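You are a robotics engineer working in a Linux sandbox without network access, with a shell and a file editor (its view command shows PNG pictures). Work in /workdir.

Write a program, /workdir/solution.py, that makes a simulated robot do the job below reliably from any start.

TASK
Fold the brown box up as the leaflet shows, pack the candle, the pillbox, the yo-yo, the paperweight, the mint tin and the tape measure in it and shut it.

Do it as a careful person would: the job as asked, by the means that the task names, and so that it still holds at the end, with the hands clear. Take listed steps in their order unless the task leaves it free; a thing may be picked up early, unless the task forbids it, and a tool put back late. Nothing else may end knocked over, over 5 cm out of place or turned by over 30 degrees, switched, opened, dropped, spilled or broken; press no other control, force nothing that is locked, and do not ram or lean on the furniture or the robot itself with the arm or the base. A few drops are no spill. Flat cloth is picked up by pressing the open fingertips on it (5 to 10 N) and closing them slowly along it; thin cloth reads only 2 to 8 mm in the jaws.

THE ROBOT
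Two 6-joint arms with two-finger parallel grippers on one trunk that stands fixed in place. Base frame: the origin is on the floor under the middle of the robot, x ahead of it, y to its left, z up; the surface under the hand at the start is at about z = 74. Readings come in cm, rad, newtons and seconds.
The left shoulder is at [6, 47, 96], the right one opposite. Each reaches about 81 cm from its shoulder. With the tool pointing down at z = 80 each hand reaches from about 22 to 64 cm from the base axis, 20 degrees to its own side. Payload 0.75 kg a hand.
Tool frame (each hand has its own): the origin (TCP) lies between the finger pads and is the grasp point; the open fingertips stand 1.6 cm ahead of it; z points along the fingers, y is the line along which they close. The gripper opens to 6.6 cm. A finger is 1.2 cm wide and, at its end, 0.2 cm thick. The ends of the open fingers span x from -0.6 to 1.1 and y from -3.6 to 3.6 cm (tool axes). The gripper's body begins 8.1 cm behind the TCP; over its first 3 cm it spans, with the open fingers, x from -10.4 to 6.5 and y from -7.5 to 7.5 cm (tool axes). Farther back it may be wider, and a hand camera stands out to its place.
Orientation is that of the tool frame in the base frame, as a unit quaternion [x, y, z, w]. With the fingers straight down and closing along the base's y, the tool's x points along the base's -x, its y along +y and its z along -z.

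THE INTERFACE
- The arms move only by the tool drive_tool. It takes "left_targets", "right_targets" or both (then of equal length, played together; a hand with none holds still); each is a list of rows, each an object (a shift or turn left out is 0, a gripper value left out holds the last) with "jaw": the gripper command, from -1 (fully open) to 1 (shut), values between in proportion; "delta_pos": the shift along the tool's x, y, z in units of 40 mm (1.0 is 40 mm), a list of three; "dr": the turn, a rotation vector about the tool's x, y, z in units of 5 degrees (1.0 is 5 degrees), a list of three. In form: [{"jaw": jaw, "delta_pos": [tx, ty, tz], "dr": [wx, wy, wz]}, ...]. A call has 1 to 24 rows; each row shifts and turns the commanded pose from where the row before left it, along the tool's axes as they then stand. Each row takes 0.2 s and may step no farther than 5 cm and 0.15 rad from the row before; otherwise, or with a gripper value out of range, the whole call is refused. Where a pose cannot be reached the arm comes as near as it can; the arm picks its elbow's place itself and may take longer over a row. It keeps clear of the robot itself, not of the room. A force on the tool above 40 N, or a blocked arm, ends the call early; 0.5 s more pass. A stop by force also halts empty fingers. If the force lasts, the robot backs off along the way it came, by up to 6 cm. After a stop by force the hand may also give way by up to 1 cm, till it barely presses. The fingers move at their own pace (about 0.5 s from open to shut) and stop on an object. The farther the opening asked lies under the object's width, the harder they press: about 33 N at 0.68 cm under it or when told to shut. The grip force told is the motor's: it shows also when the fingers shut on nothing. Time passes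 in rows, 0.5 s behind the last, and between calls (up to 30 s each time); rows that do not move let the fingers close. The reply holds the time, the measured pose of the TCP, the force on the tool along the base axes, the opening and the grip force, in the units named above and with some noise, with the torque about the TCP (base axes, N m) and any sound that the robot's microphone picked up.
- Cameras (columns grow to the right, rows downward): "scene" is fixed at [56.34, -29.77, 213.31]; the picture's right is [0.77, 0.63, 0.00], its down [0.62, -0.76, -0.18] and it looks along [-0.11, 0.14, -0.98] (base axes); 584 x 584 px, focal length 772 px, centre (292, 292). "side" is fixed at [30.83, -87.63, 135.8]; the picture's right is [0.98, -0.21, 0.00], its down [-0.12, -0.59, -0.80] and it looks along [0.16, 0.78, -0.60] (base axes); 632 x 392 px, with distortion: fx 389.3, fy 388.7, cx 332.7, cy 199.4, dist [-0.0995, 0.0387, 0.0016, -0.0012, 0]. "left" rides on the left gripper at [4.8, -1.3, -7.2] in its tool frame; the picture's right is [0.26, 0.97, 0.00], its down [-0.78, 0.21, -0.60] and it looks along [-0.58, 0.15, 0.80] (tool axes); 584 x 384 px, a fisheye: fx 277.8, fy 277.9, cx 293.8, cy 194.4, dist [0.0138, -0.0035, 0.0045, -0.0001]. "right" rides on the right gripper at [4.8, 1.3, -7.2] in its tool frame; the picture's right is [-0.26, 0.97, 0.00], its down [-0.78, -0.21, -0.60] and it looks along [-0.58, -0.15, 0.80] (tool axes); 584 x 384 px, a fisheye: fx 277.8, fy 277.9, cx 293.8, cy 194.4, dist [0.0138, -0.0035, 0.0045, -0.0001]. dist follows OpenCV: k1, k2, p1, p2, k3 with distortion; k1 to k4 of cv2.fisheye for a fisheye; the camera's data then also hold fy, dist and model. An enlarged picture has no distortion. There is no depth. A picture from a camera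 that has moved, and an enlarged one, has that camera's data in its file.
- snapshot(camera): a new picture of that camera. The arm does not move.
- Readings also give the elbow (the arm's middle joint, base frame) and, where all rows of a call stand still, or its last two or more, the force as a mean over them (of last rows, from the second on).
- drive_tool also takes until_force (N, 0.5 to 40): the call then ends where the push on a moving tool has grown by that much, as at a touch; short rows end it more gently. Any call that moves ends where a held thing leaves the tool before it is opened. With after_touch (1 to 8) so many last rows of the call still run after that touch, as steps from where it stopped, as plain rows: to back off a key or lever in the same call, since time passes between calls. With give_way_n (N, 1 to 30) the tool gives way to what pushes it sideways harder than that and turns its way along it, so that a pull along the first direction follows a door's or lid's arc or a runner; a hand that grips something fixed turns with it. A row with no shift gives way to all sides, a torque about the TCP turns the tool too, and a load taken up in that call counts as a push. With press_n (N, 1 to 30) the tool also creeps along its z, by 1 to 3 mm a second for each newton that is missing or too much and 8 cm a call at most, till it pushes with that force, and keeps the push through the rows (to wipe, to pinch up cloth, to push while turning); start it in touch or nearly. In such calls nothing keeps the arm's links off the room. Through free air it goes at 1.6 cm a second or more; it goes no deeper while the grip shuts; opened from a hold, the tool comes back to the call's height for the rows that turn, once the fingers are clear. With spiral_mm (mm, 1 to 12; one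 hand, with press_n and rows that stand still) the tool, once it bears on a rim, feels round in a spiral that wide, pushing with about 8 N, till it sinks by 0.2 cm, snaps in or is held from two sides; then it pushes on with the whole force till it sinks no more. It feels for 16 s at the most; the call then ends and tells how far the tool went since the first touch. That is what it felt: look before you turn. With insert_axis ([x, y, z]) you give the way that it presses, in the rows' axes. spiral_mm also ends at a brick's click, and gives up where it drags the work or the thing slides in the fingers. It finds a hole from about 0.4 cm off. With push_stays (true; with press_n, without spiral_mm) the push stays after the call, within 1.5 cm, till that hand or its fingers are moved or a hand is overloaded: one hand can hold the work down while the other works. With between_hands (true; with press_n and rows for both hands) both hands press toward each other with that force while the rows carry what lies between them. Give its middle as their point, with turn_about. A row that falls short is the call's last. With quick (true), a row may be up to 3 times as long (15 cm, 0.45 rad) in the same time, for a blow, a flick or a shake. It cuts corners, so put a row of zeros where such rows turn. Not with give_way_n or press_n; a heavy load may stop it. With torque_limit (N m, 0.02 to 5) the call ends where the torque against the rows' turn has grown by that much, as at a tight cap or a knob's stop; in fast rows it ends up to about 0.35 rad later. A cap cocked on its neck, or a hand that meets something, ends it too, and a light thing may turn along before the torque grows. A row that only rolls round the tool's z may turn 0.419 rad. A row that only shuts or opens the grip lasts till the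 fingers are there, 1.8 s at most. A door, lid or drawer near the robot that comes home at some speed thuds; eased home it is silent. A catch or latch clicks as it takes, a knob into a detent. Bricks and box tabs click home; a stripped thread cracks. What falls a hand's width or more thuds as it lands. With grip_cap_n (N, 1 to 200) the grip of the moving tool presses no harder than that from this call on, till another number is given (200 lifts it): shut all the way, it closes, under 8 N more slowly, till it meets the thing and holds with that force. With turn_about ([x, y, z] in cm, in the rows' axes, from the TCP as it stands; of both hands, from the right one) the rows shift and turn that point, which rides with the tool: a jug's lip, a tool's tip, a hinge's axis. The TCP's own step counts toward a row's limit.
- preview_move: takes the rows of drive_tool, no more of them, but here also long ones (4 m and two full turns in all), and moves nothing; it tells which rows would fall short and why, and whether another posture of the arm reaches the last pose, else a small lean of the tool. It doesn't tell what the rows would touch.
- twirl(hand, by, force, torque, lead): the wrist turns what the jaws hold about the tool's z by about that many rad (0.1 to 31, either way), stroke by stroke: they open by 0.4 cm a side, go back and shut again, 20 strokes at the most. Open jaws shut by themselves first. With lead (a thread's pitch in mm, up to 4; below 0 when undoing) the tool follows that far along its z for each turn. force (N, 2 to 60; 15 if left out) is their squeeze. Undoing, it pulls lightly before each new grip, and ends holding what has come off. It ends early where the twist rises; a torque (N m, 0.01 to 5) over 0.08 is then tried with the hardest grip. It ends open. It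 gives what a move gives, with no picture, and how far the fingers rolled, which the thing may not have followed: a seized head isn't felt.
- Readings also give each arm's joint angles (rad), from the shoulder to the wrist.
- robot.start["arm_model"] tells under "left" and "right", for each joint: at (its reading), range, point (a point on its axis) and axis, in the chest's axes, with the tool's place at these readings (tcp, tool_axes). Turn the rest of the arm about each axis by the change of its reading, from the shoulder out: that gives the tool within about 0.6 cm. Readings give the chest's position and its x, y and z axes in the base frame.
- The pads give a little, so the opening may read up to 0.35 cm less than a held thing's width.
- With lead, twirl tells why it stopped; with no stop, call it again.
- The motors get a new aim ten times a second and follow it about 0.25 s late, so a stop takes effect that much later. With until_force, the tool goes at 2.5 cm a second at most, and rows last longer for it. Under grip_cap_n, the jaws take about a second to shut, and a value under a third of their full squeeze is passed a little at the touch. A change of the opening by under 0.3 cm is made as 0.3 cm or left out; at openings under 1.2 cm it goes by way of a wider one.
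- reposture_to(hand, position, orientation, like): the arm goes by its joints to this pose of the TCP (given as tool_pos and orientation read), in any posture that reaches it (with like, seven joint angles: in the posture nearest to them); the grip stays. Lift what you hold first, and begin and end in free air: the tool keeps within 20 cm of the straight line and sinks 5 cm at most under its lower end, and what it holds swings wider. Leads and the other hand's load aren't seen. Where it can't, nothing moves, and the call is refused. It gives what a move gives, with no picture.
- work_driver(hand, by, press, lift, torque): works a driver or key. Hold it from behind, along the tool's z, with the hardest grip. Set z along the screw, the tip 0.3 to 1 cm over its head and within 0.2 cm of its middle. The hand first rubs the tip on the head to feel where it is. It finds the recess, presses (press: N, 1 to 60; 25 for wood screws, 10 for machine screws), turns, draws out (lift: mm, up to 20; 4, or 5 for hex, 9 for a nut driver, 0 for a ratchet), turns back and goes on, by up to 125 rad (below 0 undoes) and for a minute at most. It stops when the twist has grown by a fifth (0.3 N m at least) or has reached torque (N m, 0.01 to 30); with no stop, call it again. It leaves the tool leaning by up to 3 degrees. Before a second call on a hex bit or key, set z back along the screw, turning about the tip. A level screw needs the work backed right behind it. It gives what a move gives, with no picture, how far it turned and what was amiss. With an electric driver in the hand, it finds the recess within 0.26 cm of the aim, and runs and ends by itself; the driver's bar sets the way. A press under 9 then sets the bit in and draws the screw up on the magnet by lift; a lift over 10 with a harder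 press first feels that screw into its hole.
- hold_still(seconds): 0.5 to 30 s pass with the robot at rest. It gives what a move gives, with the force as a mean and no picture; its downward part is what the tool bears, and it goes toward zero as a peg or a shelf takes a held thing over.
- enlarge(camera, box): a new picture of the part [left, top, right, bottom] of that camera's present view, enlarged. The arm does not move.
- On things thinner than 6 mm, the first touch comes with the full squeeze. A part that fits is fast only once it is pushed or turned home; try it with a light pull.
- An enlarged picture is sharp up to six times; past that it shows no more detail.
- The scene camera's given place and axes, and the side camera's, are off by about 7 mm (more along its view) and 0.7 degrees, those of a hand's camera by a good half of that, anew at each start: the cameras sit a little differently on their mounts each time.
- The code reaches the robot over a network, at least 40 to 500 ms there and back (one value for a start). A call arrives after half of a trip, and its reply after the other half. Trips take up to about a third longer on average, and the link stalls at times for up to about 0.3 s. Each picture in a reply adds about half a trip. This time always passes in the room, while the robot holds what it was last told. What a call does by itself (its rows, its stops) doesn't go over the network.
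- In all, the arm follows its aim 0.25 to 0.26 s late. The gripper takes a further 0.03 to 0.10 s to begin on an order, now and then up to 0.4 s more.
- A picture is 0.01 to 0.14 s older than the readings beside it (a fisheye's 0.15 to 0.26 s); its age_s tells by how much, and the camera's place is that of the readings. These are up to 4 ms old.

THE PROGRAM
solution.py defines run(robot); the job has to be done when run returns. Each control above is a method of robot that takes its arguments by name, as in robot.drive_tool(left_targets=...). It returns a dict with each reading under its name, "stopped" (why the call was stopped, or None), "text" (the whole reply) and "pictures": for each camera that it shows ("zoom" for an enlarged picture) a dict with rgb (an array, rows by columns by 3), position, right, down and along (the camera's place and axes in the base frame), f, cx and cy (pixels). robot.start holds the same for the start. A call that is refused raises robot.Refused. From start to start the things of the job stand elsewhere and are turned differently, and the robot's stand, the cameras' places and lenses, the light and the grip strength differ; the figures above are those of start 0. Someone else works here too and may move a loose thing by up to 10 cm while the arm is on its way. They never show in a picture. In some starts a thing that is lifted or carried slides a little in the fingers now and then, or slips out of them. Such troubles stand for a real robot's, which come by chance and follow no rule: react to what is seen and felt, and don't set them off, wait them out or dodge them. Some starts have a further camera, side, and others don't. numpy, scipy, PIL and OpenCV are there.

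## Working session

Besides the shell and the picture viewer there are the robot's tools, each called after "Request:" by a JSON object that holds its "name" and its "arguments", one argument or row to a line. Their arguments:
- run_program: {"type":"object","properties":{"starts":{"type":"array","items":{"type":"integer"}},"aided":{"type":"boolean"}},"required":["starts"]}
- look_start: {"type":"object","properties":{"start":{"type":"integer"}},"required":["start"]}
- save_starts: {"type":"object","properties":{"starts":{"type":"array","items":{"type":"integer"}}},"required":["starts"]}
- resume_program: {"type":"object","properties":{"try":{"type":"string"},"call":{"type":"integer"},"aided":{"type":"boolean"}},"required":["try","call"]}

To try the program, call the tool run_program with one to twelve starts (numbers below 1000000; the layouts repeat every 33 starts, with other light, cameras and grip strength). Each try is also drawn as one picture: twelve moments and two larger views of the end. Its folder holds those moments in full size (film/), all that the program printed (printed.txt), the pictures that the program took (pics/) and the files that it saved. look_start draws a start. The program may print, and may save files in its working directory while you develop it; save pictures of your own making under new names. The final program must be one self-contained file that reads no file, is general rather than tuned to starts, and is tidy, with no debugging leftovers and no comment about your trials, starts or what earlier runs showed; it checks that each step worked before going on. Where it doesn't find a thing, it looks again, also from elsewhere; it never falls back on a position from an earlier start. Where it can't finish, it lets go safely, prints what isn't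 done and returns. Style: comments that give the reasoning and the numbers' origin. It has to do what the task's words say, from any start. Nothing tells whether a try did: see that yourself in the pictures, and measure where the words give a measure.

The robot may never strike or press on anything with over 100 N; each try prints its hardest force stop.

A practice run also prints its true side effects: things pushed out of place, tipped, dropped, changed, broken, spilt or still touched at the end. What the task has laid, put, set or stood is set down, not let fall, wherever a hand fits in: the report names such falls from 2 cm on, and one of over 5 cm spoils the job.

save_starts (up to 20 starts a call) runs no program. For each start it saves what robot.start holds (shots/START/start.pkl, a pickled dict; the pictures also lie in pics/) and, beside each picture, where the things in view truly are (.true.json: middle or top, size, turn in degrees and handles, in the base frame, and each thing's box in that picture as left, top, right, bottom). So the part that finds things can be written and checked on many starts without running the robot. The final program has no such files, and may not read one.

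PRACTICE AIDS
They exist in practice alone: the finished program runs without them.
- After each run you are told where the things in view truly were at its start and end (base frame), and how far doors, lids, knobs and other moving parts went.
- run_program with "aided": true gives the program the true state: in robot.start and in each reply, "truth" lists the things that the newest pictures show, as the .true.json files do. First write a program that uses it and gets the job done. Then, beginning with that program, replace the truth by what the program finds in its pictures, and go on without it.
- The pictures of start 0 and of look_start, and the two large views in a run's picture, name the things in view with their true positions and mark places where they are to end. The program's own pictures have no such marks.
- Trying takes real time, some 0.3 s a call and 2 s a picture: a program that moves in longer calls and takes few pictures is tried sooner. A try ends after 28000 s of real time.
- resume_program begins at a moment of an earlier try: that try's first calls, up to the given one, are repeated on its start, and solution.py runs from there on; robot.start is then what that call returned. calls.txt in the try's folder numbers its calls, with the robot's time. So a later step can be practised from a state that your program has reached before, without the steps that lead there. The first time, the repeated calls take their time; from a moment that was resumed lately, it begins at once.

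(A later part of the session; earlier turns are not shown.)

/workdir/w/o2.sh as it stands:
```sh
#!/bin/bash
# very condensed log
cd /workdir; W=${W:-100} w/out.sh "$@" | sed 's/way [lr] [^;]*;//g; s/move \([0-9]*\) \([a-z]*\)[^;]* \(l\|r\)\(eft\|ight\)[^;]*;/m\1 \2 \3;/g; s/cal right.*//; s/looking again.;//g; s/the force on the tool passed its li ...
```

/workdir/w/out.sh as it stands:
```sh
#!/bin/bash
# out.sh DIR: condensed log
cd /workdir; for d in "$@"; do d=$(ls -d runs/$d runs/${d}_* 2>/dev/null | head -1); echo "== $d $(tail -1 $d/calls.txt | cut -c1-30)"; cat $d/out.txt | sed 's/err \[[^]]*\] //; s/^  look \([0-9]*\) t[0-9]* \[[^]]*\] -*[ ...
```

Request:
{"name": "run_program", "arguments": {
  "starts": [11,12,13,14,17,18],
  "aided": true
}}

```text
start 11: the program ran to its end; ended at 1764 s after 1000 calls; force stops 0; side effects: none; picture: runs/080_start11/film.png
truly, at the start (base frame, cm): brown box middle [42.8, -26.4, 74.1], turned 151.0 degrees; candle middle [35.1, 15.2, 76.2], turned -88.0 degrees; brown box inside top [42.7, -26.6, 74.3], turned 151.0 degrees; pillbox middle [35.4, 6.2, 75.8], turned -88.0 degrees; yo-yo middle [44.0, 15.5, 76.2], turned -88.0 degrees; paperweight middle [44.4, 6.5, 75.9], turned -88.0 degrees; mint tin middle [53.0, 15.8, 75.7], turned -88.0 degrees; tape measure middle [53.1, 6.8, 75.7], turned -88.0 degrees; blue kit board middle [44.2, 11.0, 74.4], turned -88.0 degrees; brown box right side middle [31.9, -20.4, 74.1], turned to 0.0 degrees (shut 90.0, open 0.0); brown box right front ear middle [37.3, -10.6, 74.1], turned to -0.0 degrees (shut 90.0, open 0.0); brown box right back ear middle [26.7, -29.9, 74.1], turned to 0.0 degrees (shut 90.0, open 0.0); brown box front wall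 middle [48.0, -16.8, 74.1], turned to -0.0 degrees (shut 90.0, open 0.0); brown box wall top middle [49.3, -14.6, 74.1], turned to -0.0 degrees (shut 90.0, open 0.0); brown box inner wall middle [50.5, -12.4, 74.1], turned to 0.0 degrees (shut 90.0, open 0.0); brown box back wall middle [37.5, -36.0, 74.1], turned to -0.0 degrees (shut 90.0, open 0.0)
truly, at the end (base frame, cm): brown box middle [36.2, -10.8, 74.1], turned -171.0 degrees; candle middle [36.9, -14.7, 75.6], turned 133.0 degrees; brown box inside top [36.2, -11.0, 74.3], turned -171.0 degrees; pillbox middle [29.6, -8.9, 75.2], turned -108.0 degrees; yo-yo middle [34.4, -8.1, 75.6], turned -109.0 degrees; paperweight middle [30.7, -14.7, 75.3], turned -171.0 degrees; mint tin middle [42.3, -13.1, 75.1], turned -81.0 degrees; tape measure middle [40.8, -7.0, 75.2], turned -108.0 degrees; brown box right back ear middle [30.0, -20.3, 76.4], turned to 89.4 degrees (shut 90.0, open 0.0); brown box back wall middle [37.6, -19.5, 76.4], turned to 87.0 degrees (shut 90.0, open 0.0); brown box left back ear middle [45.1, -17.8, 76.4], turned to 89.3 degrees (shut 90.0, open 0.0); brown box lid middle [36.3, -11.5, 78.9], turned to 91.1 degrees (shut 90.0, open 0.0); brown box right lid wing middle [26.7, -12.7, 77.2], turned to 90.9 degrees (shut 90.0, open 0.0); brown box right side middle [26.2, -12.4, 76.4], turned to 90.7 degrees (shut 90.0, open 0.0); blue kit board middle [44.2, 11.1, 74.4], turned -88.0 degrees; brown box left lid wing middle [45.9, -9.6, 77.2], turned to 87.4 degrees (shut 90.0, open 0.0)
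truly, parts that move: brown box right side turns from 90 (shut) to 0 (open) degrees: 0 at the start, 0 to 146.7 on the way, 90.7 at the end; brown box right front ear turns from 90 (shut) to 0 (open) degrees: -0 at the start, -27.9 to 135.5 on the way, 89.6 at the end; brown box right back ear turns from 90 (shut) to 0 (open) degrees: 0 at the start, -27.8 to 172 on the way, 89.4 at the end; brown box front wall turns from 90 (shut) to 0 (open) degrees: -0 at the start, -1 to 93.9 on the way, 89.4 at the end; brown box wall top turns from 90 (shut) to 0 (open) degrees: -0 at the start, -0 to 97.9 on the way, 80.7 at the end; brown box inner wall turns from 90 (shut) to 0 (open) degrees: 0 at the start, 0 to 109.2 on the way, 98.3 at the end; brown box back wall turns from 90 (shut) to 0 (open) degrees: -0 at the start, -1 to 90.8 on the way, 87 at the end; brown box left lid wing turns from 90 (shut) to 0 (open) degrees: 0 at the start, 0 to 157.9 on the way, 87.4 at the end

start 12: the program ran to its end; ended at 2261 s after 1399 calls; force stops 11, the hardest at 54 N; side effects: paperweight was let fall 5 cm into its place; picture: runs/080_start12/film.png
truly, at the start (base frame, cm): brown box middle [41.3, -26.9, 74.1], turned -163.0 degrees; candle middle [43.1, 12.7, 76.2], turned -81.0 degrees; brown box inside top [41.3, -27.1, 74.3], turned -163.0 degrees; pillbox middle [44.6, 3.8, 75.8], turned -81.0 degrees; yo-yo middle [52.0, 14.1, 76.2], turned -81.0 degrees; paperweight middle [53.4, 5.3, 75.9], turned -81.0 degrees; mint tin middle [60.8, 15.6, 75.7], turned -81.0 degrees; tape measure middle [62.1, 6.7, 75.7], turned -81.0 degrees; brown box left side middle [53.1, -23.2, 74.1], turned to 0.0 degrees (shut 90.0, open 0.0); brown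 box back wall middle [44.6, -37.3, 74.1], turned to -0.0 degrees (shut 90.0, open 0.0); brown box front wall middle [38.0, -16.5, 74.1], turned to -0.0 degrees (shut 90.0, open 0.0); blue kit board middle [52.7, 9.7, 74.4], turned -81.0 degrees; brown box left back ear middle [56.4, -33.6, 74.1], turned to 0.0 degrees (shut 90.0, open 0.0); brown box wall top middle [37.2, -14.0, 74.1], turned to -0.0 degrees (shut 90.0, open 0.0); brown box right side middle [29.4, -30.6, 74.1], turned to 0.0 degrees (shut 90.0, open 0.0); brown box left front ear middle [49.8, -12.5, 74.1], turned to -0.0 degrees (shut 90.0, open 0.0)
truly, at the end (base frame, cm): brown box middle [38.0, -9.3, 74.1], turned -170.0 degrees; candle middle [38.5, -13.2, 75.6], turned -88.0 degrees; brown box inside top [38.0, -9.5, 74.3], turned -170.0 degrees; pillbox middle [31.2, -16.1, 75.2], turned 169.0 degrees; yo-yo middle [37.0, -6.8, 75.6], turned -92.0 degrees; paperweight middle [34.9, -3.4, 76.6], turned -174.0 degrees; mint tin middle [61.3, 16.5, 75.7], turned -85.0 degrees; tape measure middle [62.0, 7.5, 75.7], turned -84.0 degrees; brown box lid flap middle [42.6, -35.7, 85.8], turned to 69.3 degrees (shut 90.0, open 0.0); brown box right lid wing middle [31.8, -30.0, 81.8], turned to 90.7 degrees (shut 90.0, open 0.0); brown box lid middle [41.4, -28.8, 80.1], turned to -0.6 degrees (shut 90.0, open 0.0); brown box left lid wing middle [50.7, -26.6, 81.8], turned to 93.1 degrees (shut 90.0, open 0.0); towel basket middle [58.5, 39.0, 77.5], turned -90.0 degrees; dishtowel middle [61.2, 37.7, 76.5], its own corners [[61.6, 50.6, 74.5], [54.3, 36.8, 74.7], [67.2, 26.1, 74.5], [67.6, 39.0, 76.1]], 22% lying open; brown box back wall middle [39.8, -19.8, 75.2], turned to 28.7 degrees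 (shut 90.0, open 0.0); blue kit board middle [52.9, 11.3, 74.4], turned -85.0 degrees
truly, parts that move: brown box left side turns from 90 (shut) to 0 (open) degrees: 0 at the start, 0 to 147 on the way, 88.7 at the end; brown box back wall turns from 90 (shut) to 0 (open) degrees: -0 at the start, -1.2 to 29.2 on the way, 28.7 at the end; brown box front wall turns from 90 (shut) to 0 (open) degrees: -0 at the start, -0.4 to 91.6 on the way, 89.4 at the end; brown box left back ear turns from 90 (shut) to 0 (open) degrees: 0 at the start, -28.9 to 172 on the way, 95.2 at the end; brown box wall top turns from 90 (shut) to 0 (open) degrees: -0 at the start, -0.1 to 98.2 on the way, 80.5 at the end; brown box right side turns from 90 (shut) to 0 (open) degrees: 0 at the start, 0 to 145.2 on the way, 91.7 at the end; brown box left front ear turns from 90 (shut) to 0 (open) degrees: -0 at the start, -29 to 127.3 on the way, 89.6 at the end; brown box right lid wing turns from 90 (shut) to 0 (open) degrees: 0 at the start, 0 to 164.8 on the way, 90.7 at the end

start 13: the program ran to its end; ended at 1272 s after 685 calls; force stops 0; side effects: none; picture: runs/080_start13/film.png
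truly, at the start (base frame, cm): brown box middle [31.6, -13.0, 74.1], turned 179.0 degrees; candle middle [31.6, 25.2, 76.2], turned -98.0 degrees; brown box inside top [31.6, -13.1, 74.3], turned 179.0 degrees; pillbox middle [30.4, 16.2, 75.8], turned -98.0 degrees; yo-yo middle [40.5, 24.0, 76.2], turned -98.0 degrees; paperweight middle [39.3, 15.0, 75.9], turned -98.0 degrees; mint tin middle [49.4, 22.8, 75.7], turned -98.0 degrees; tape measure middle [48.0, 13.9, 75.7], turned -98.0 degrees; brown box front wall middle [31.9, -2.0, 74.1], turned to -0.0 degrees (shut 90.0, open 0.0); brown box wall top middle [31.9, 0.5, 74.1], turned to -0.0 degrees (shut 90.0, open 0.0); brown box inner wall middle [32.0, 3.1, 74.1], turned to 0.0 degrees (shut 90.0, open 0.0); brown box left front ear middle [44.3, -2.1, 74.1], turned to -0.0 degrees (shut 90.0, open 0.0); brown box left side middle [44.0, -13.3, 74.1], turned to 0.0 degrees (shut 90.0, open 0.0); brown box right front ear middle [19.5, -1.5, 74.1], turned to -0.0 degrees (shut 90.0, open 0.0); brown box right side middle [19.2, -12.7, 74.1], turned to -0.0 degrees (shut 90.0, open 0.0); brown box back wall middle [31.4, -23.9, 74.1], turned to -0.0 degrees (shut 90.0, open 0.0)
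truly, at the end (base frame, cm): brown box middle [38.5, -8.6, 74.2], turned -175.0 degrees; candle middle [31.6, 25.2, 76.2], turned -98.0 degrees; brown box inside top [38.6, -8.7, 74.3], turned -175.0 degrees; pillbox middle [30.4, 16.2, 75.8], turned -98.0 degrees; yo-yo middle [40.5, 24.0, 76.2], turned -98.0 degrees; paperweight middle [39.3, 15.0, 75.9], turned -98.0 degrees; mint tin middle [49.4, 22.8, 75.7], turned -98.0 degrees; tape measure middle [48.0, 13.9, 75.7], turned -98.0 degrees; brown box lid flap middle [41.1, -38.4, 75.9], turned to 74.1 degrees (shut 90.0, open 0.0); brown box right lid wing middle [30.7, -30.9, 75.9], turned to 89.5 degrees (shut 90.0, open 0.0); brown box lid middle [40.3, -29.8, 74.1], turned to -0.0 degrees (shut 90.0, open 0.0); blue kit board middle [39.9, 19.5, 74.4], turned -98.0 degrees; brown box left lid wing middle [50.0, -29.3, 75.9], turned to 90.1 degrees (shut 90.0, open 0.0); brown box back wall middle [39.5, -19.5, 74.2], turned to 0.0 degrees (shut 90.0, open 0.0); brown box right back ear middle [31.5, -17.0, 76.4], turned to 102.4 degrees (shut 90.0, open 0.0); brown box left back ear middle [46.9, -16.0, 76.4], turned to 95.0 degrees (shut 90.0, open 0.0)
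truly, parts that move: brown box front wall turns from 90 (shut) to 0 (open) degrees: -0 at the start, -0.1 to 90.7 on the way, 89.4 at the end; brown box wall top turns from 90 (shut) to 0 (open) degrees: -0 at the start, -0 to 98.5 on the way, 86 at the end; brown box inner wall turns from 90 (shut) to 0 (open) degrees: 0 at the start, -0.4 to 108.6 on the way, 93 at the end; brown box left front ear turns from 90 (shut) to 0 (open) degrees: -0 at the start, -12.7 to 124.3 on the way, 89.6 at the end; brown box left side turns from 90 (shut) to 0 (open) degrees: 0 at the start, 0 to 142.8 on the way, 89 at the end; brown box right front ear turns from 90 (shut) to 0 (open) degrees: -0 at the start, -51.2 to 128 on the way, 89.6 at the end; brown box right side turns from 90 (shut) to 0 (open) degrees: -0 at the start, -0 to 152.5 on the way, 89.5 at the end; brown box back wall turns from 90 (shut) to 0 (open) degrees: -0 at the start, -1 to 0.1 on the way, 0 at the end

start 14: the program ran to its end; ended at 1879 s after 1050 calls; force stops 1, the hardest at 40 N; side effects: none; picture: runs/080_start14/film.png
truly, at the start (base frame, cm): brown box middle [46.0, -7.6, 74.1], turned 178.0 degrees; candle middle [35.5, 29.0, 76.2], turned -90.0 degrees; brown box inside top [46.0, -7.8, 74.3], turned 178.0 degrees; pillbox middle [35.5, 20.0, 75.8], turned -90.0 degrees; yo-yo middle [44.5, 29.0, 76.2], turned -90.0 degrees; paperweight middle [44.5, 20.0, 75.9], turned -90.0 degrees; mint tin middle [53.5, 29.0, 75.7], turned -90.0 degrees; tape measure middle [53.2, 20.0, 75.7], turned -90.0 degrees; brown box right side middle [33.6, -7.1, 74.1], turned to 0.0 degrees (shut 90.0, open 0.0); blue kit board middle [44.5, 24.5, 74.4], turned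 -90.0 degrees; brown box right front ear middle [34.1, 4.0, 74.1], turned to -0.0 degrees (shut 90.0, open 0.0); brown box right back ear middle [33.2, -18.0, 74.1], turned to 0.0 degrees (shut 90.0, open 0.0); brown box front wall middle [46.4, 3.3, 74.1], turned to -0.0 degrees (shut 90.0, open 0.0); brown box back wall middle [45.6, -18.5, 74.1], turned to -0.0 degrees (shut 90.0, open 0.0); brown box wall top middle [46.5, 5.9, 74.1], turned to -0.0 degrees (shut 90.0, open 0.0); brown box inner wall middle [46.6, 8.4, 74.1], turned to 0.0 degrees (shut 90.0, open 0.0)
truly, at the end (base frame, cm): brown box middle [36.9, -10.3, 74.1], turned -173.0 degrees; candle middle [37.0, -14.4, 75.6], turned -38.0 degrees; brown box inside top [36.9, -10.5, 74.3], turned -173.0 degrees; pillbox middle [30.3, -8.3, 75.2], turned -83.0 degrees; yo-yo middle [35.4, -7.6, 75.6], turned -98.0 degrees; paperweight middle [31.3, -14.4, 75.3], turned 8.0 degrees; mint tin middle [42.8, -12.6, 75.1], turned -84.0 degrees; tape measure middle [41.8, -6.8, 75.2], turned -66.0 degrees; brown box right back ear middle [30.4, -19.5, 76.3], turned to 89.5 degrees (shut 90.0, open 0.0); brown box back wall middle [37.9, -19.0, 76.4], turned to 87.0 degrees (shut 90.0, open 0.0); blue kit board middle [44.5, 24.5, 74.4], turned -90.0 degrees; brown box left back ear middle [45.4, -17.7, 76.4], turned to 89.4 degrees (shut 90.0, open 0.0); brown box lid middle [37.0, -11.0, 78.9], turned to 91.2 degrees (shut 90.0, open 0.0); brown box right lid wing middle [27.3, -11.8, 77.2], turned to 89.4 degrees (shut 90.0, open 0.0); brown box right side middle [26.8, -11.5, 76.4], turned to 91.1 degrees (shut 90.0, open 0.0); brown box left lid wing middle [46.5, -9.5, 77.2], turned to 90.6 degrees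 (shut 90.0, open 0.0)
truly, parts that move: brown box right side turns from 90 (shut) to 0 (open) degrees: 0 at the start, 0 to 147.5 on the way, 91.1 at the end; brown box right front ear turns from 90 (shut) to 0 (open) degrees: -0 at the start, -31 to 129.6 on the way, 89.6 at the end; brown box right back ear turns from 90 (shut) to 0 (open) degrees: 0 at the start, -30.9 to 172 on the way, 89.5 at the end; brown box front wall turns from 90 (shut) to 0 (open) degrees: -0 at the start, -0.3 to 91.1 on the way, 89.4 at the end; brown box back wall turns from 90 (shut) to 0 (open) degrees: -0 at the start, -1.1 to 90.7 on the way, 87 at the end; brown box wall top turns from 90 (shut) to 0 (open) degrees: -0 at the start, -0 to 98 on the way, 94.8 at the end; brown box inner wall turns from 90 (shut) to 0 (open) degrees: 0 at the start, -0.5 to 105.5 on the way, 84.2 at the end; brown box lid flap turns from 90 (shut) to 0 (open) degrees: 0 at the start, 0 to 134 on the way, 87.9 at the end

start 17: the program ran to its end; ended at 478 s after 279 calls; force stops 0; side effects: none; picture: runs/080_start17/film.png
truly, at the start (base frame, cm): brown box middle [44.5, -6.4, 74.1], turned 171.0 degrees; candle middle [41.1, 40.5, 76.2], turned 176.0 degrees; brown box inside top [44.4, -6.5, 74.3], turned 171.0 degrees; pillbox middle [32.1, 41.1, 75.8], turned 176.0 degrees; yo-yo middle [40.5, 31.5, 76.2], turned 176.0 degrees; paperweight middle [31.6, 32.1, 75.9], turned 176.0 degrees; mint tin middle [40.0, 22.5, 75.7], turned 176.0 degrees; tape measure middle [31.0, 23.3, 75.7], turned 176.0 degrees; brown box right front ear middle [33.9, 6.6, 74.1], turned to -0.0 degrees (shut 90.0, open 0.0); brown box right side middle [32.2, -4.5, 74.1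], turned to 0.0 degrees (shut 90.0, open 0.0); brown box front wall middle [46.1, 4.4, 74.1], turned to -0.0 degrees (shut 90.0, open 0.0); brown box wall top middle [46.5, 7.0, 74.1], turned to -0.0 degrees (shut 90.0, open 0.0); brown box inner wall middle [46.9, 9.5, 74.1], turned to 0.0 degrees (shut 90.0, open 0.0); blue kit board middle [36.1, 31.8, 74.4], turned 176.0 degrees; brown box right back ear middle [30.6, -15.2, 74.1], turned to 0.0 degrees (shut 90.0, open 0.0); brown box back wall middle [42.8, -17.2, 74.1], turned to -0.0 degrees (shut 90.0, open 0.0)
truly, at the end (base frame, cm): brown box middle [32.2, -11.5, 74.2], turned 175.0 degrees; candle middle [41.1, 40.5, 76.2], turned 176.0 degrees; brown box inside top [32.2, -11.7, 74.3], turned 175.0 degrees; pillbox middle [32.1, 41.1, 75.8], turned 176.0 degrees; yo-yo middle [40.5, 31.5, 76.2], turned 176.0 degrees; paperweight middle [31.6, 32.1, 75.9], turned 176.0 degrees; mint tin middle [40.0, 22.5, 75.7], turned 176.0 degrees; tape measure middle [31.0, 23.3, 75.7], turned 176.0 degrees; brown box lid flap middle [29.5, -42.7, 74.2], turned to 0.0 degrees (shut 90.0, open 0.0); blue kit board middle [36.1, 31.8, 74.4], turned 176.0 degrees; brown box left lid wing middle [41.7, -34.0, 74.2], turned to 0.0 degrees (shut 90.0, open 0.0); brown box lid middle [30.4, -32.7, 74.1], turned to 0.0 degrees (shut 90.0, open 0.0); brown box left back ear middle [41.8, -23.2, 76.4], turned to -0.3 degrees (shut 90.0, open 0.0); brown box right lid wing middle [19.0, -32.1, 74.2], turned to 0.1 degrees (shut 90.0, open 0.0); yellow t-shirt middle [62.1, -63.1, 77.8], its own corners (two of the hem, then the upper outer ends) [[52.5, -66.3, 74.7], [61.7, -66.6, 74.5], [69.0, -70.3, 74.8], [58.7, -53.6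, 74.5]], the middle of its top edge [71.6, -59.1, 75.5], 23% lying open; brown box back wall middle [31.3, -22.4, 74.1], turned to -0.0 degrees (shut 90.0, open 0.0)
truly, parts that move: brown box right front ear turns from 90 (shut) to 0 (open) degrees: -0 at the start, -27.3 to -0 on the way, -8.2 at the end; brown box right side turns from 90 (shut) to 0 (open) degrees: 0 at the start, 0 to 145.7 on the way, 81.6 at the end; brown box front wall turns from 90 (shut) to 0 (open) degrees: -0 at the start, -0 to 0.7 on the way, -0 at the end; brown box wall top turns from 90 (shut) to 0 (open) degrees: -0 at the start, -0 to 0.1 on the way, 0.1 at the end; brown box inner wall turns from 90 (shut) to 0 (open) degrees: 0 at the start, 0 to 0.1 on the way, 0.1 at the end; brown box right back ear turns from 90 (shut) to 0 (open) degrees: 0 at the start, -27.3 to 0 on the way, -8.3 at the end; brown box back wall turns from 90 (shut) to 0 (open) degrees: -0 at the start, -1.1 to 0.1 on the way, -0 at the end; brown box lid turns from 90 (shut) to 0 (open) degrees: 0 at the start, 0 to 0.2 on the way, 0 at the end

start 18: the program ran to its end; ended at 1385 s after 837 calls; force stops 0; side effects: none; picture: runs/080_start18/film.png
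truly, at the start (base frame, cm): brown box middle [47.3, -24.5, 74.1], turned -165.0 degrees; candle middle [39.4, 13.2, 76.2], turned -88.0 degrees; brown box inside top [47.3, -24.7, 74.3], turned -165.0 degrees; pillbox middle [39.7, 4.2, 75.8], turned -88.0 degrees; yo-yo middle [48.4, 13.5, 76.2], turned -88.0 degrees; paperweight middle [48.7, 4.5, 75.9], turned -88.0 degrees; mint tin middle [57.4, 13.8, 75.7], turned -88.0 degrees; tape measure middle [57.5, 4.8, 75.7], turned -88.0 degrees; brown box right front ear middle [32.4, -17.1, 74.1], turned to -0.0 degrees (shut 90.0, open 0.0); brown box wall top middle [43.7, -11.5, 74.1], turned to -0.0 degrees (shut 90.0, open 0.0); brown box inner wall middle [43.0, -9.1, 74.1], turned to 0.0 degrees (shut 90.0, open 0.0); brown box front wall middle [44.4, -14.0, 74.1], turned to -0.0 degrees (shut 90.0, open 0.0); brown box right side middle [35.3, -27.8, 74.1], turned to 0.0 degrees (shut 90.0, open 0.0); blue kit board middle [48.6, 9.0, 74.4], turned -88.0 degrees; brown box left front ear middle [56.3, -10.4, 74.1], turned to -0.0 degrees (shut 90.0, open 0.0); brown box right back ear middle [38.2, -38.3, 74.1], turned to 0.0 degrees (shut 90.0, open 0.0)
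truly, at the end (base frame, cm): brown box middle [40.8, -10.6, 74.1], turned -174.0 degrees; candle middle [39.4, 13.3, 76.2], turned -88.0 degrees; brown box inside top [40.8, -10.7, 74.3], turned -174.0 degrees; pillbox middle [39.7, 4.3, 75.8], turned -88.0 degrees; yo-yo middle [48.4, 13.6, 76.2], turned -88.0 degrees; paperweight middle [48.7, 4.6, 75.9], turned -88.0 degrees; mint tin middle [57.4, 13.9, 75.7], turned -88.0 degrees; tape measure middle [57.5, 4.9, 75.7], turned -88.0 degrees; brown box lid flap middle [43.8, -40.5, 75.9], turned to 70.0 degrees (shut 90.0, open 0.0); brown box right lid wing middle [33.4, -33.0, 75.9], turned to 93.6 degrees (shut 90.0, open 0.0); brown box lid middle [42.9, -31.8, 74.1], turned to -0.0 degrees (shut 90.0, open 0.0); brown box left lid wing middle [52.6, -31.1, 75.9], turned to 90.9 degrees (shut 90.0, open 0.0); brown box back wall middle [41.9, -21.4, 74.1], turned to 0.0 degrees (shut 90.0, open 0.0); brown box right back ear middle [34.0, -19.1, 76.4], turned to 101.9 degrees (shut 90.0, open 0.0); brown box left back ear middle [49.2, -17.9, 76.4], turned to 94.1 degrees (shut 90.0, open 0.0); blue kit board middle [48.6, 9.1, 74.4], turned -88.0 degrees
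truly, parts that move: brown box right front ear turns from 90 (shut) to 0 (open) degrees: -0 at the start, -44.2 to 132 on the way, 89.6 at the end; brown box wall top turns from 90 (shut) to 0 (open) degrees: -0 at the start, -0.1 to 98.5 on the way, 80.7 at the end; brown box inner wall turns from 90 (shut) to 0 (open) degrees: 0 at the start, -0.9 to 109.2 on the way, 98.3 at the end; brown box front wall turns from 90 (shut) to 0 (open) degrees: -0 at the start, -0.1 to 93.1 on the way, 89.4 at the end; brown box right side turns from 90 (shut) to 0 (open) degrees: 0 at the start, 0 to 150.5 on the way, 90.3 at the end; brown box left front ear turns from 90 (shut) to 0 (open) degrees: -0 at the start, -9.7 to 121.7 on the way, 89.6 at the end; brown box right back ear turns from 90 (shut) to 0 (open) degrees: 0 at the start, -44.1 to 172 on the way, 101.9 at the end; brown box right lid wing turns from 90 (shut) to 0 (open) degrees: 0 at the start, 0 to 164.9 on the way, 93.6 at the end
```

```bash
cd /workdir; C=3000 w/o2.sh 080_start13 080_start17 080_start18; C=5000 w/o2.sh 080_start12
```

```text
== runs/080_start13 685 1271.3 s snapshot||74 far side:;H5.81;5.8;5.7;5.6;5.4;4.7;@99 fs20;@124 fs75;@142 fs81|142 near side:;carry to [ 42. -13.] 0.0;H5.92;5.9;5.8;5.7;5.5;5.1;@179 ns22;@202 ns84|202 near front ear in:;@225 ns76 nfe64|225 near back ear in:;@246 ns78|246 far back ear in:;carry to [ 37. -17.] 0.0;@260 ns74 nbe68;@283 fs74 nfe60|283 far front ear in:;@306 fs72 ffe62|306 wall top:;H6.29;6.2;6.2;6.1;5.7;5.1;@333 T16|333 front wall:;@351 F44 ffe67|351 inner wall into its slots:;carry to [ 39. -12.] 4.0;@362 F40 fs81 ffe74;389 click, click;@398 F90|398 far wing:;H5.11;5.1;4.3;2.7;@420 fw0;H5.4;5.4;5.2;5.1;4.8;3.9;@443 fw22/21 nbe58;@465 fw90/90|465 near wing:;carry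 to [ 39. -12.] 4.0;@476 nbe60;H5.59;4.2;2.0;@497 nw3;carry to [ 39. -12.] 4.0;H5.18;5.1;5.0;4.9;4.7;4.3;@534 nw33;@553 nw87/90|553 tuck:;H5.22;5.1;5.1;4.9;4.8;4.3;@578 K30;@598 K76/74|598 back ears:;@624 fbe93 nbe0;@643 nbe0;@664 nbe0;@685 nbe0;Giving up: squaring the back ears does not take. Not done: squaring the back ears, raising the back ;
== runs/080_start17 279 477.9 s snapshot||78 near side:;carry to [ 42. -11.] -8.956146273677664;H6.08;6.0;5.9;5.8;5.4;5.0;@121 ns26;@144 ns80|144 far side:;carry to [ 43. -12.] -12.0;H5.82;5.8;5.7;5.6;5.1;3.6;@182 fs18;@204 fs40;@225 fs50;@247 fs76;Giving up: the box is not to be seen. Not done: folding the far side, turning the near front ear in,;
== runs/080_start18 837 1384.7 s snapshot||93 near side:;H6.33;6.3;4.5;3.0;@114 ns0;H6.35;6.3;5.1;3.3;@137 ns8;H5.9;5.8;5.8;5.7;5.5;5.1;@159 ns22;@185 ns81/84|185 far side:;carry to [ 46. -22.] -16.0;H6.0;6.0;5.8;5.7;5.6;0.1;@221 fs20;@242 fs43;@265 fs75;@290 fs78|290 near front ear in:;carry to [ 47. -22.] -20.0;@324 ns81 nfe66|324 near back ear in:;@343 ns66|343 far back ear in:;@365 fs76|365 far front ear in:;carry to [ 40. -23.] 8.0;@400 fs69 ffe60|400 wall top:;H6.15;6.1;6.0;5.9;5.5;4.8;@427 T15|427 front wall:;carry to [ 40. -22.] 12.0;@438 fs81;@458 F30 T34 fs68 ffe65;@481 F54 T0 ffe69 ns70/69|481 inner wall into its slots:;carry to [ 40. -13.] 0.0;@493 F48 fs80 ffe74;521 click, click;@529 F90|529 far wing:;H5.3;5.2;5.2;3.1;@552 fw3;H5.3;5.2;5.1;4.8;4.5;3.5;@578 fw24;@598 fw90/91|598 near wing:;H5.12;5.1;3.1;@619 nw10/-0;carry to [ 40. -11.] 4.0;@631 nw6;H5.1;5.0;3.6;2.0;@651 nw10;H5.03;5.0;4.9;4.8;4.6;4.2;@677 nw28;@699 nw96/94|699 tuck:;H5.4;5.3;5.2;5.1;4.7;4.1;@723 K26/27 nbe61;@742 K70/70|742 back ears:;@773 nbe3;@795 nbe3;@815 nbe3;@837 nbe3;Giving up: squaring the back ears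 does not take. Not done: squaring the back ears, raising the back ;|

== runs/080_start12 1399 2260.4 s snapshot||122 far side:;H5.88;5.8;5.8;5.6;5.3;0.0;@149 fs15;@171 fs36;@194 fs81|194 near side:;carry to [ 42. -24.] -24.0;H6.05;6.0;5.9;5.8;5.5;4.8;@233 ns26;@257 ns80|257 near front ear in:;@279 ns75/78 nfe64/62|279 near back ear in:;@299 ns80/79|299 far back ear in:;@320 fs70|320 far front ear in:;@341 fs69 ffe63|341 wall top:;H6.03;6.0;5.9;5.8;5.5;5.0;@367 T18|367 front wall:;carry to [ 35. -19.] -8.0;@378 fs81;@399 F32 T30 fs72 ffe67 ns70 nbe60;@422 F34 T34|422 inner wall into its slots:;carry to [ 37. -14.] 4.0;@435 F30 T33/15 I0/3 fs81 ffe76 nbe68;@481 F90 T83/70 nbe64;496 click, click;@503 F90|503 far wing:;H5.15;5.1;5.0;4.9;4.7;4.1;@528 fw22/20 nbe57;@549 fw45/45 nbe62;@571 fw98/93|571 near wing:;carry to [ 38. -13.] 8.0;@582 fw94;H5.4;5.3;5.2;5.1;4.9;4.4;@608 nw30;@629 nw93/93|629 tuck:;H5.42;5.4;5.2;5.1;4.2;3.4;@654 K20;@674 K42;@695 K69/69|695 back ears:;@724 fbe93 nbe80;@745 fbe93 nbe87|745 back wall:;@768 B30/28 nw94/91|768 pack:;m769 candle l;m792 candle r;m816 pillbox r;m840 yo l;m863 yo r;m888 paperweight l;m911 paperweight r;Stopped (the held thing left the tool);m936 pillbox r;Stopped ( 40 N);m953 pillbox r;Stopped ( 49 N);m972 pillbox r;Stopped ( 48 N);m991 pillbox r;Stopped ( 52 N);m1010 pillbox r;Stopped ( 42 N);m1029 pillbox r;Stopped ( 45 N);m1048 pillbox r;Stopped ( 54 N);m1067 pillbox r;Stopped ( 40 N);m1084 pillbox r;Stopped ( 40 N);@1097 K65/69 fbe90 nw95;m1101 pillbox r;Stopped ( 40 N);@1114 K65;m1118 pillbox r;Stopped ( 51 N);@1133 K65;m1137 pillbox r;Stopped (something is in the way);@1152 K65;m1156 pillbox r;Stopped (something is in the way);@1171 K65;m1175 pillbox r;Stopped (something is in the way);@1190 K65;m1194 pillbox r;Stopped (something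 is in the way);@1209 K65;m1213 pillbox r;Stopped (something is in the way);@1228 K65;m1232 pillbox r;Stopped (something is in the way);@1247 K65;m1251 pillbox r;Stopped (something is in the way);@1266 K65;m1270 pillbox r;Stopped (something is in the way);@1285 K65;m1289 pillbox r;Stopped (something is in the way);@1304 K65;m1308 pillbox r;Stopped (something is in the way);@1323 K64;m1327 pillbox r;Stopped (something is in the way);@1342 K64;m1346 pillbox r;Stopped (something is in the way);@1361 K65;m1365 pillbox r;Stopped (something is in the way);@1380 K64/69 fbe94;m1384 pillbox r;Stopped (something is in the way);@1399 K64/69 fbe90;Giving up: packing the pillbox, the paperweight, the mint tin, the tape measure does not take. Not d;|
```

```bash
cd /workdir; wc -l s/*.py; ls runs | tail -20; cat w/build.sh
```

```text
   226 s/a_geo.py
   256 s/b_arms.py
   188 s/c_box.py
   118 s/d_cam.py
   205 s/e_fit.py
   181 s/f_room.py
   690 s/g_steps.py
   346 s/h_pack.py
   265 s/i_job.py
  2475 total
077_start2
077_start7
077_start9
078_start13
078_start17
078_start2
078_start7
078_start9
079_start10
079_start2
079_start5
079_start6
079_start8
079_start9
080_start11
080_start12
080_start13
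080_start14
080_start17
080_start18
#!/bin/bash
# build.sh [TRUST] [RESUME] [UNTIL]
cd /workdir; cat s/*.py w/dev.py > solution.py
printf 'VERBOSE=%s\nRESUME="%s"\nUNTIL="%s"\nFROM="%s"\n' "${1:-1}" "$2" "$3" "$4" >> solution.py
python3 -c "exec(open('/workdir/solution.py').read())"; rm -f out.txt
```

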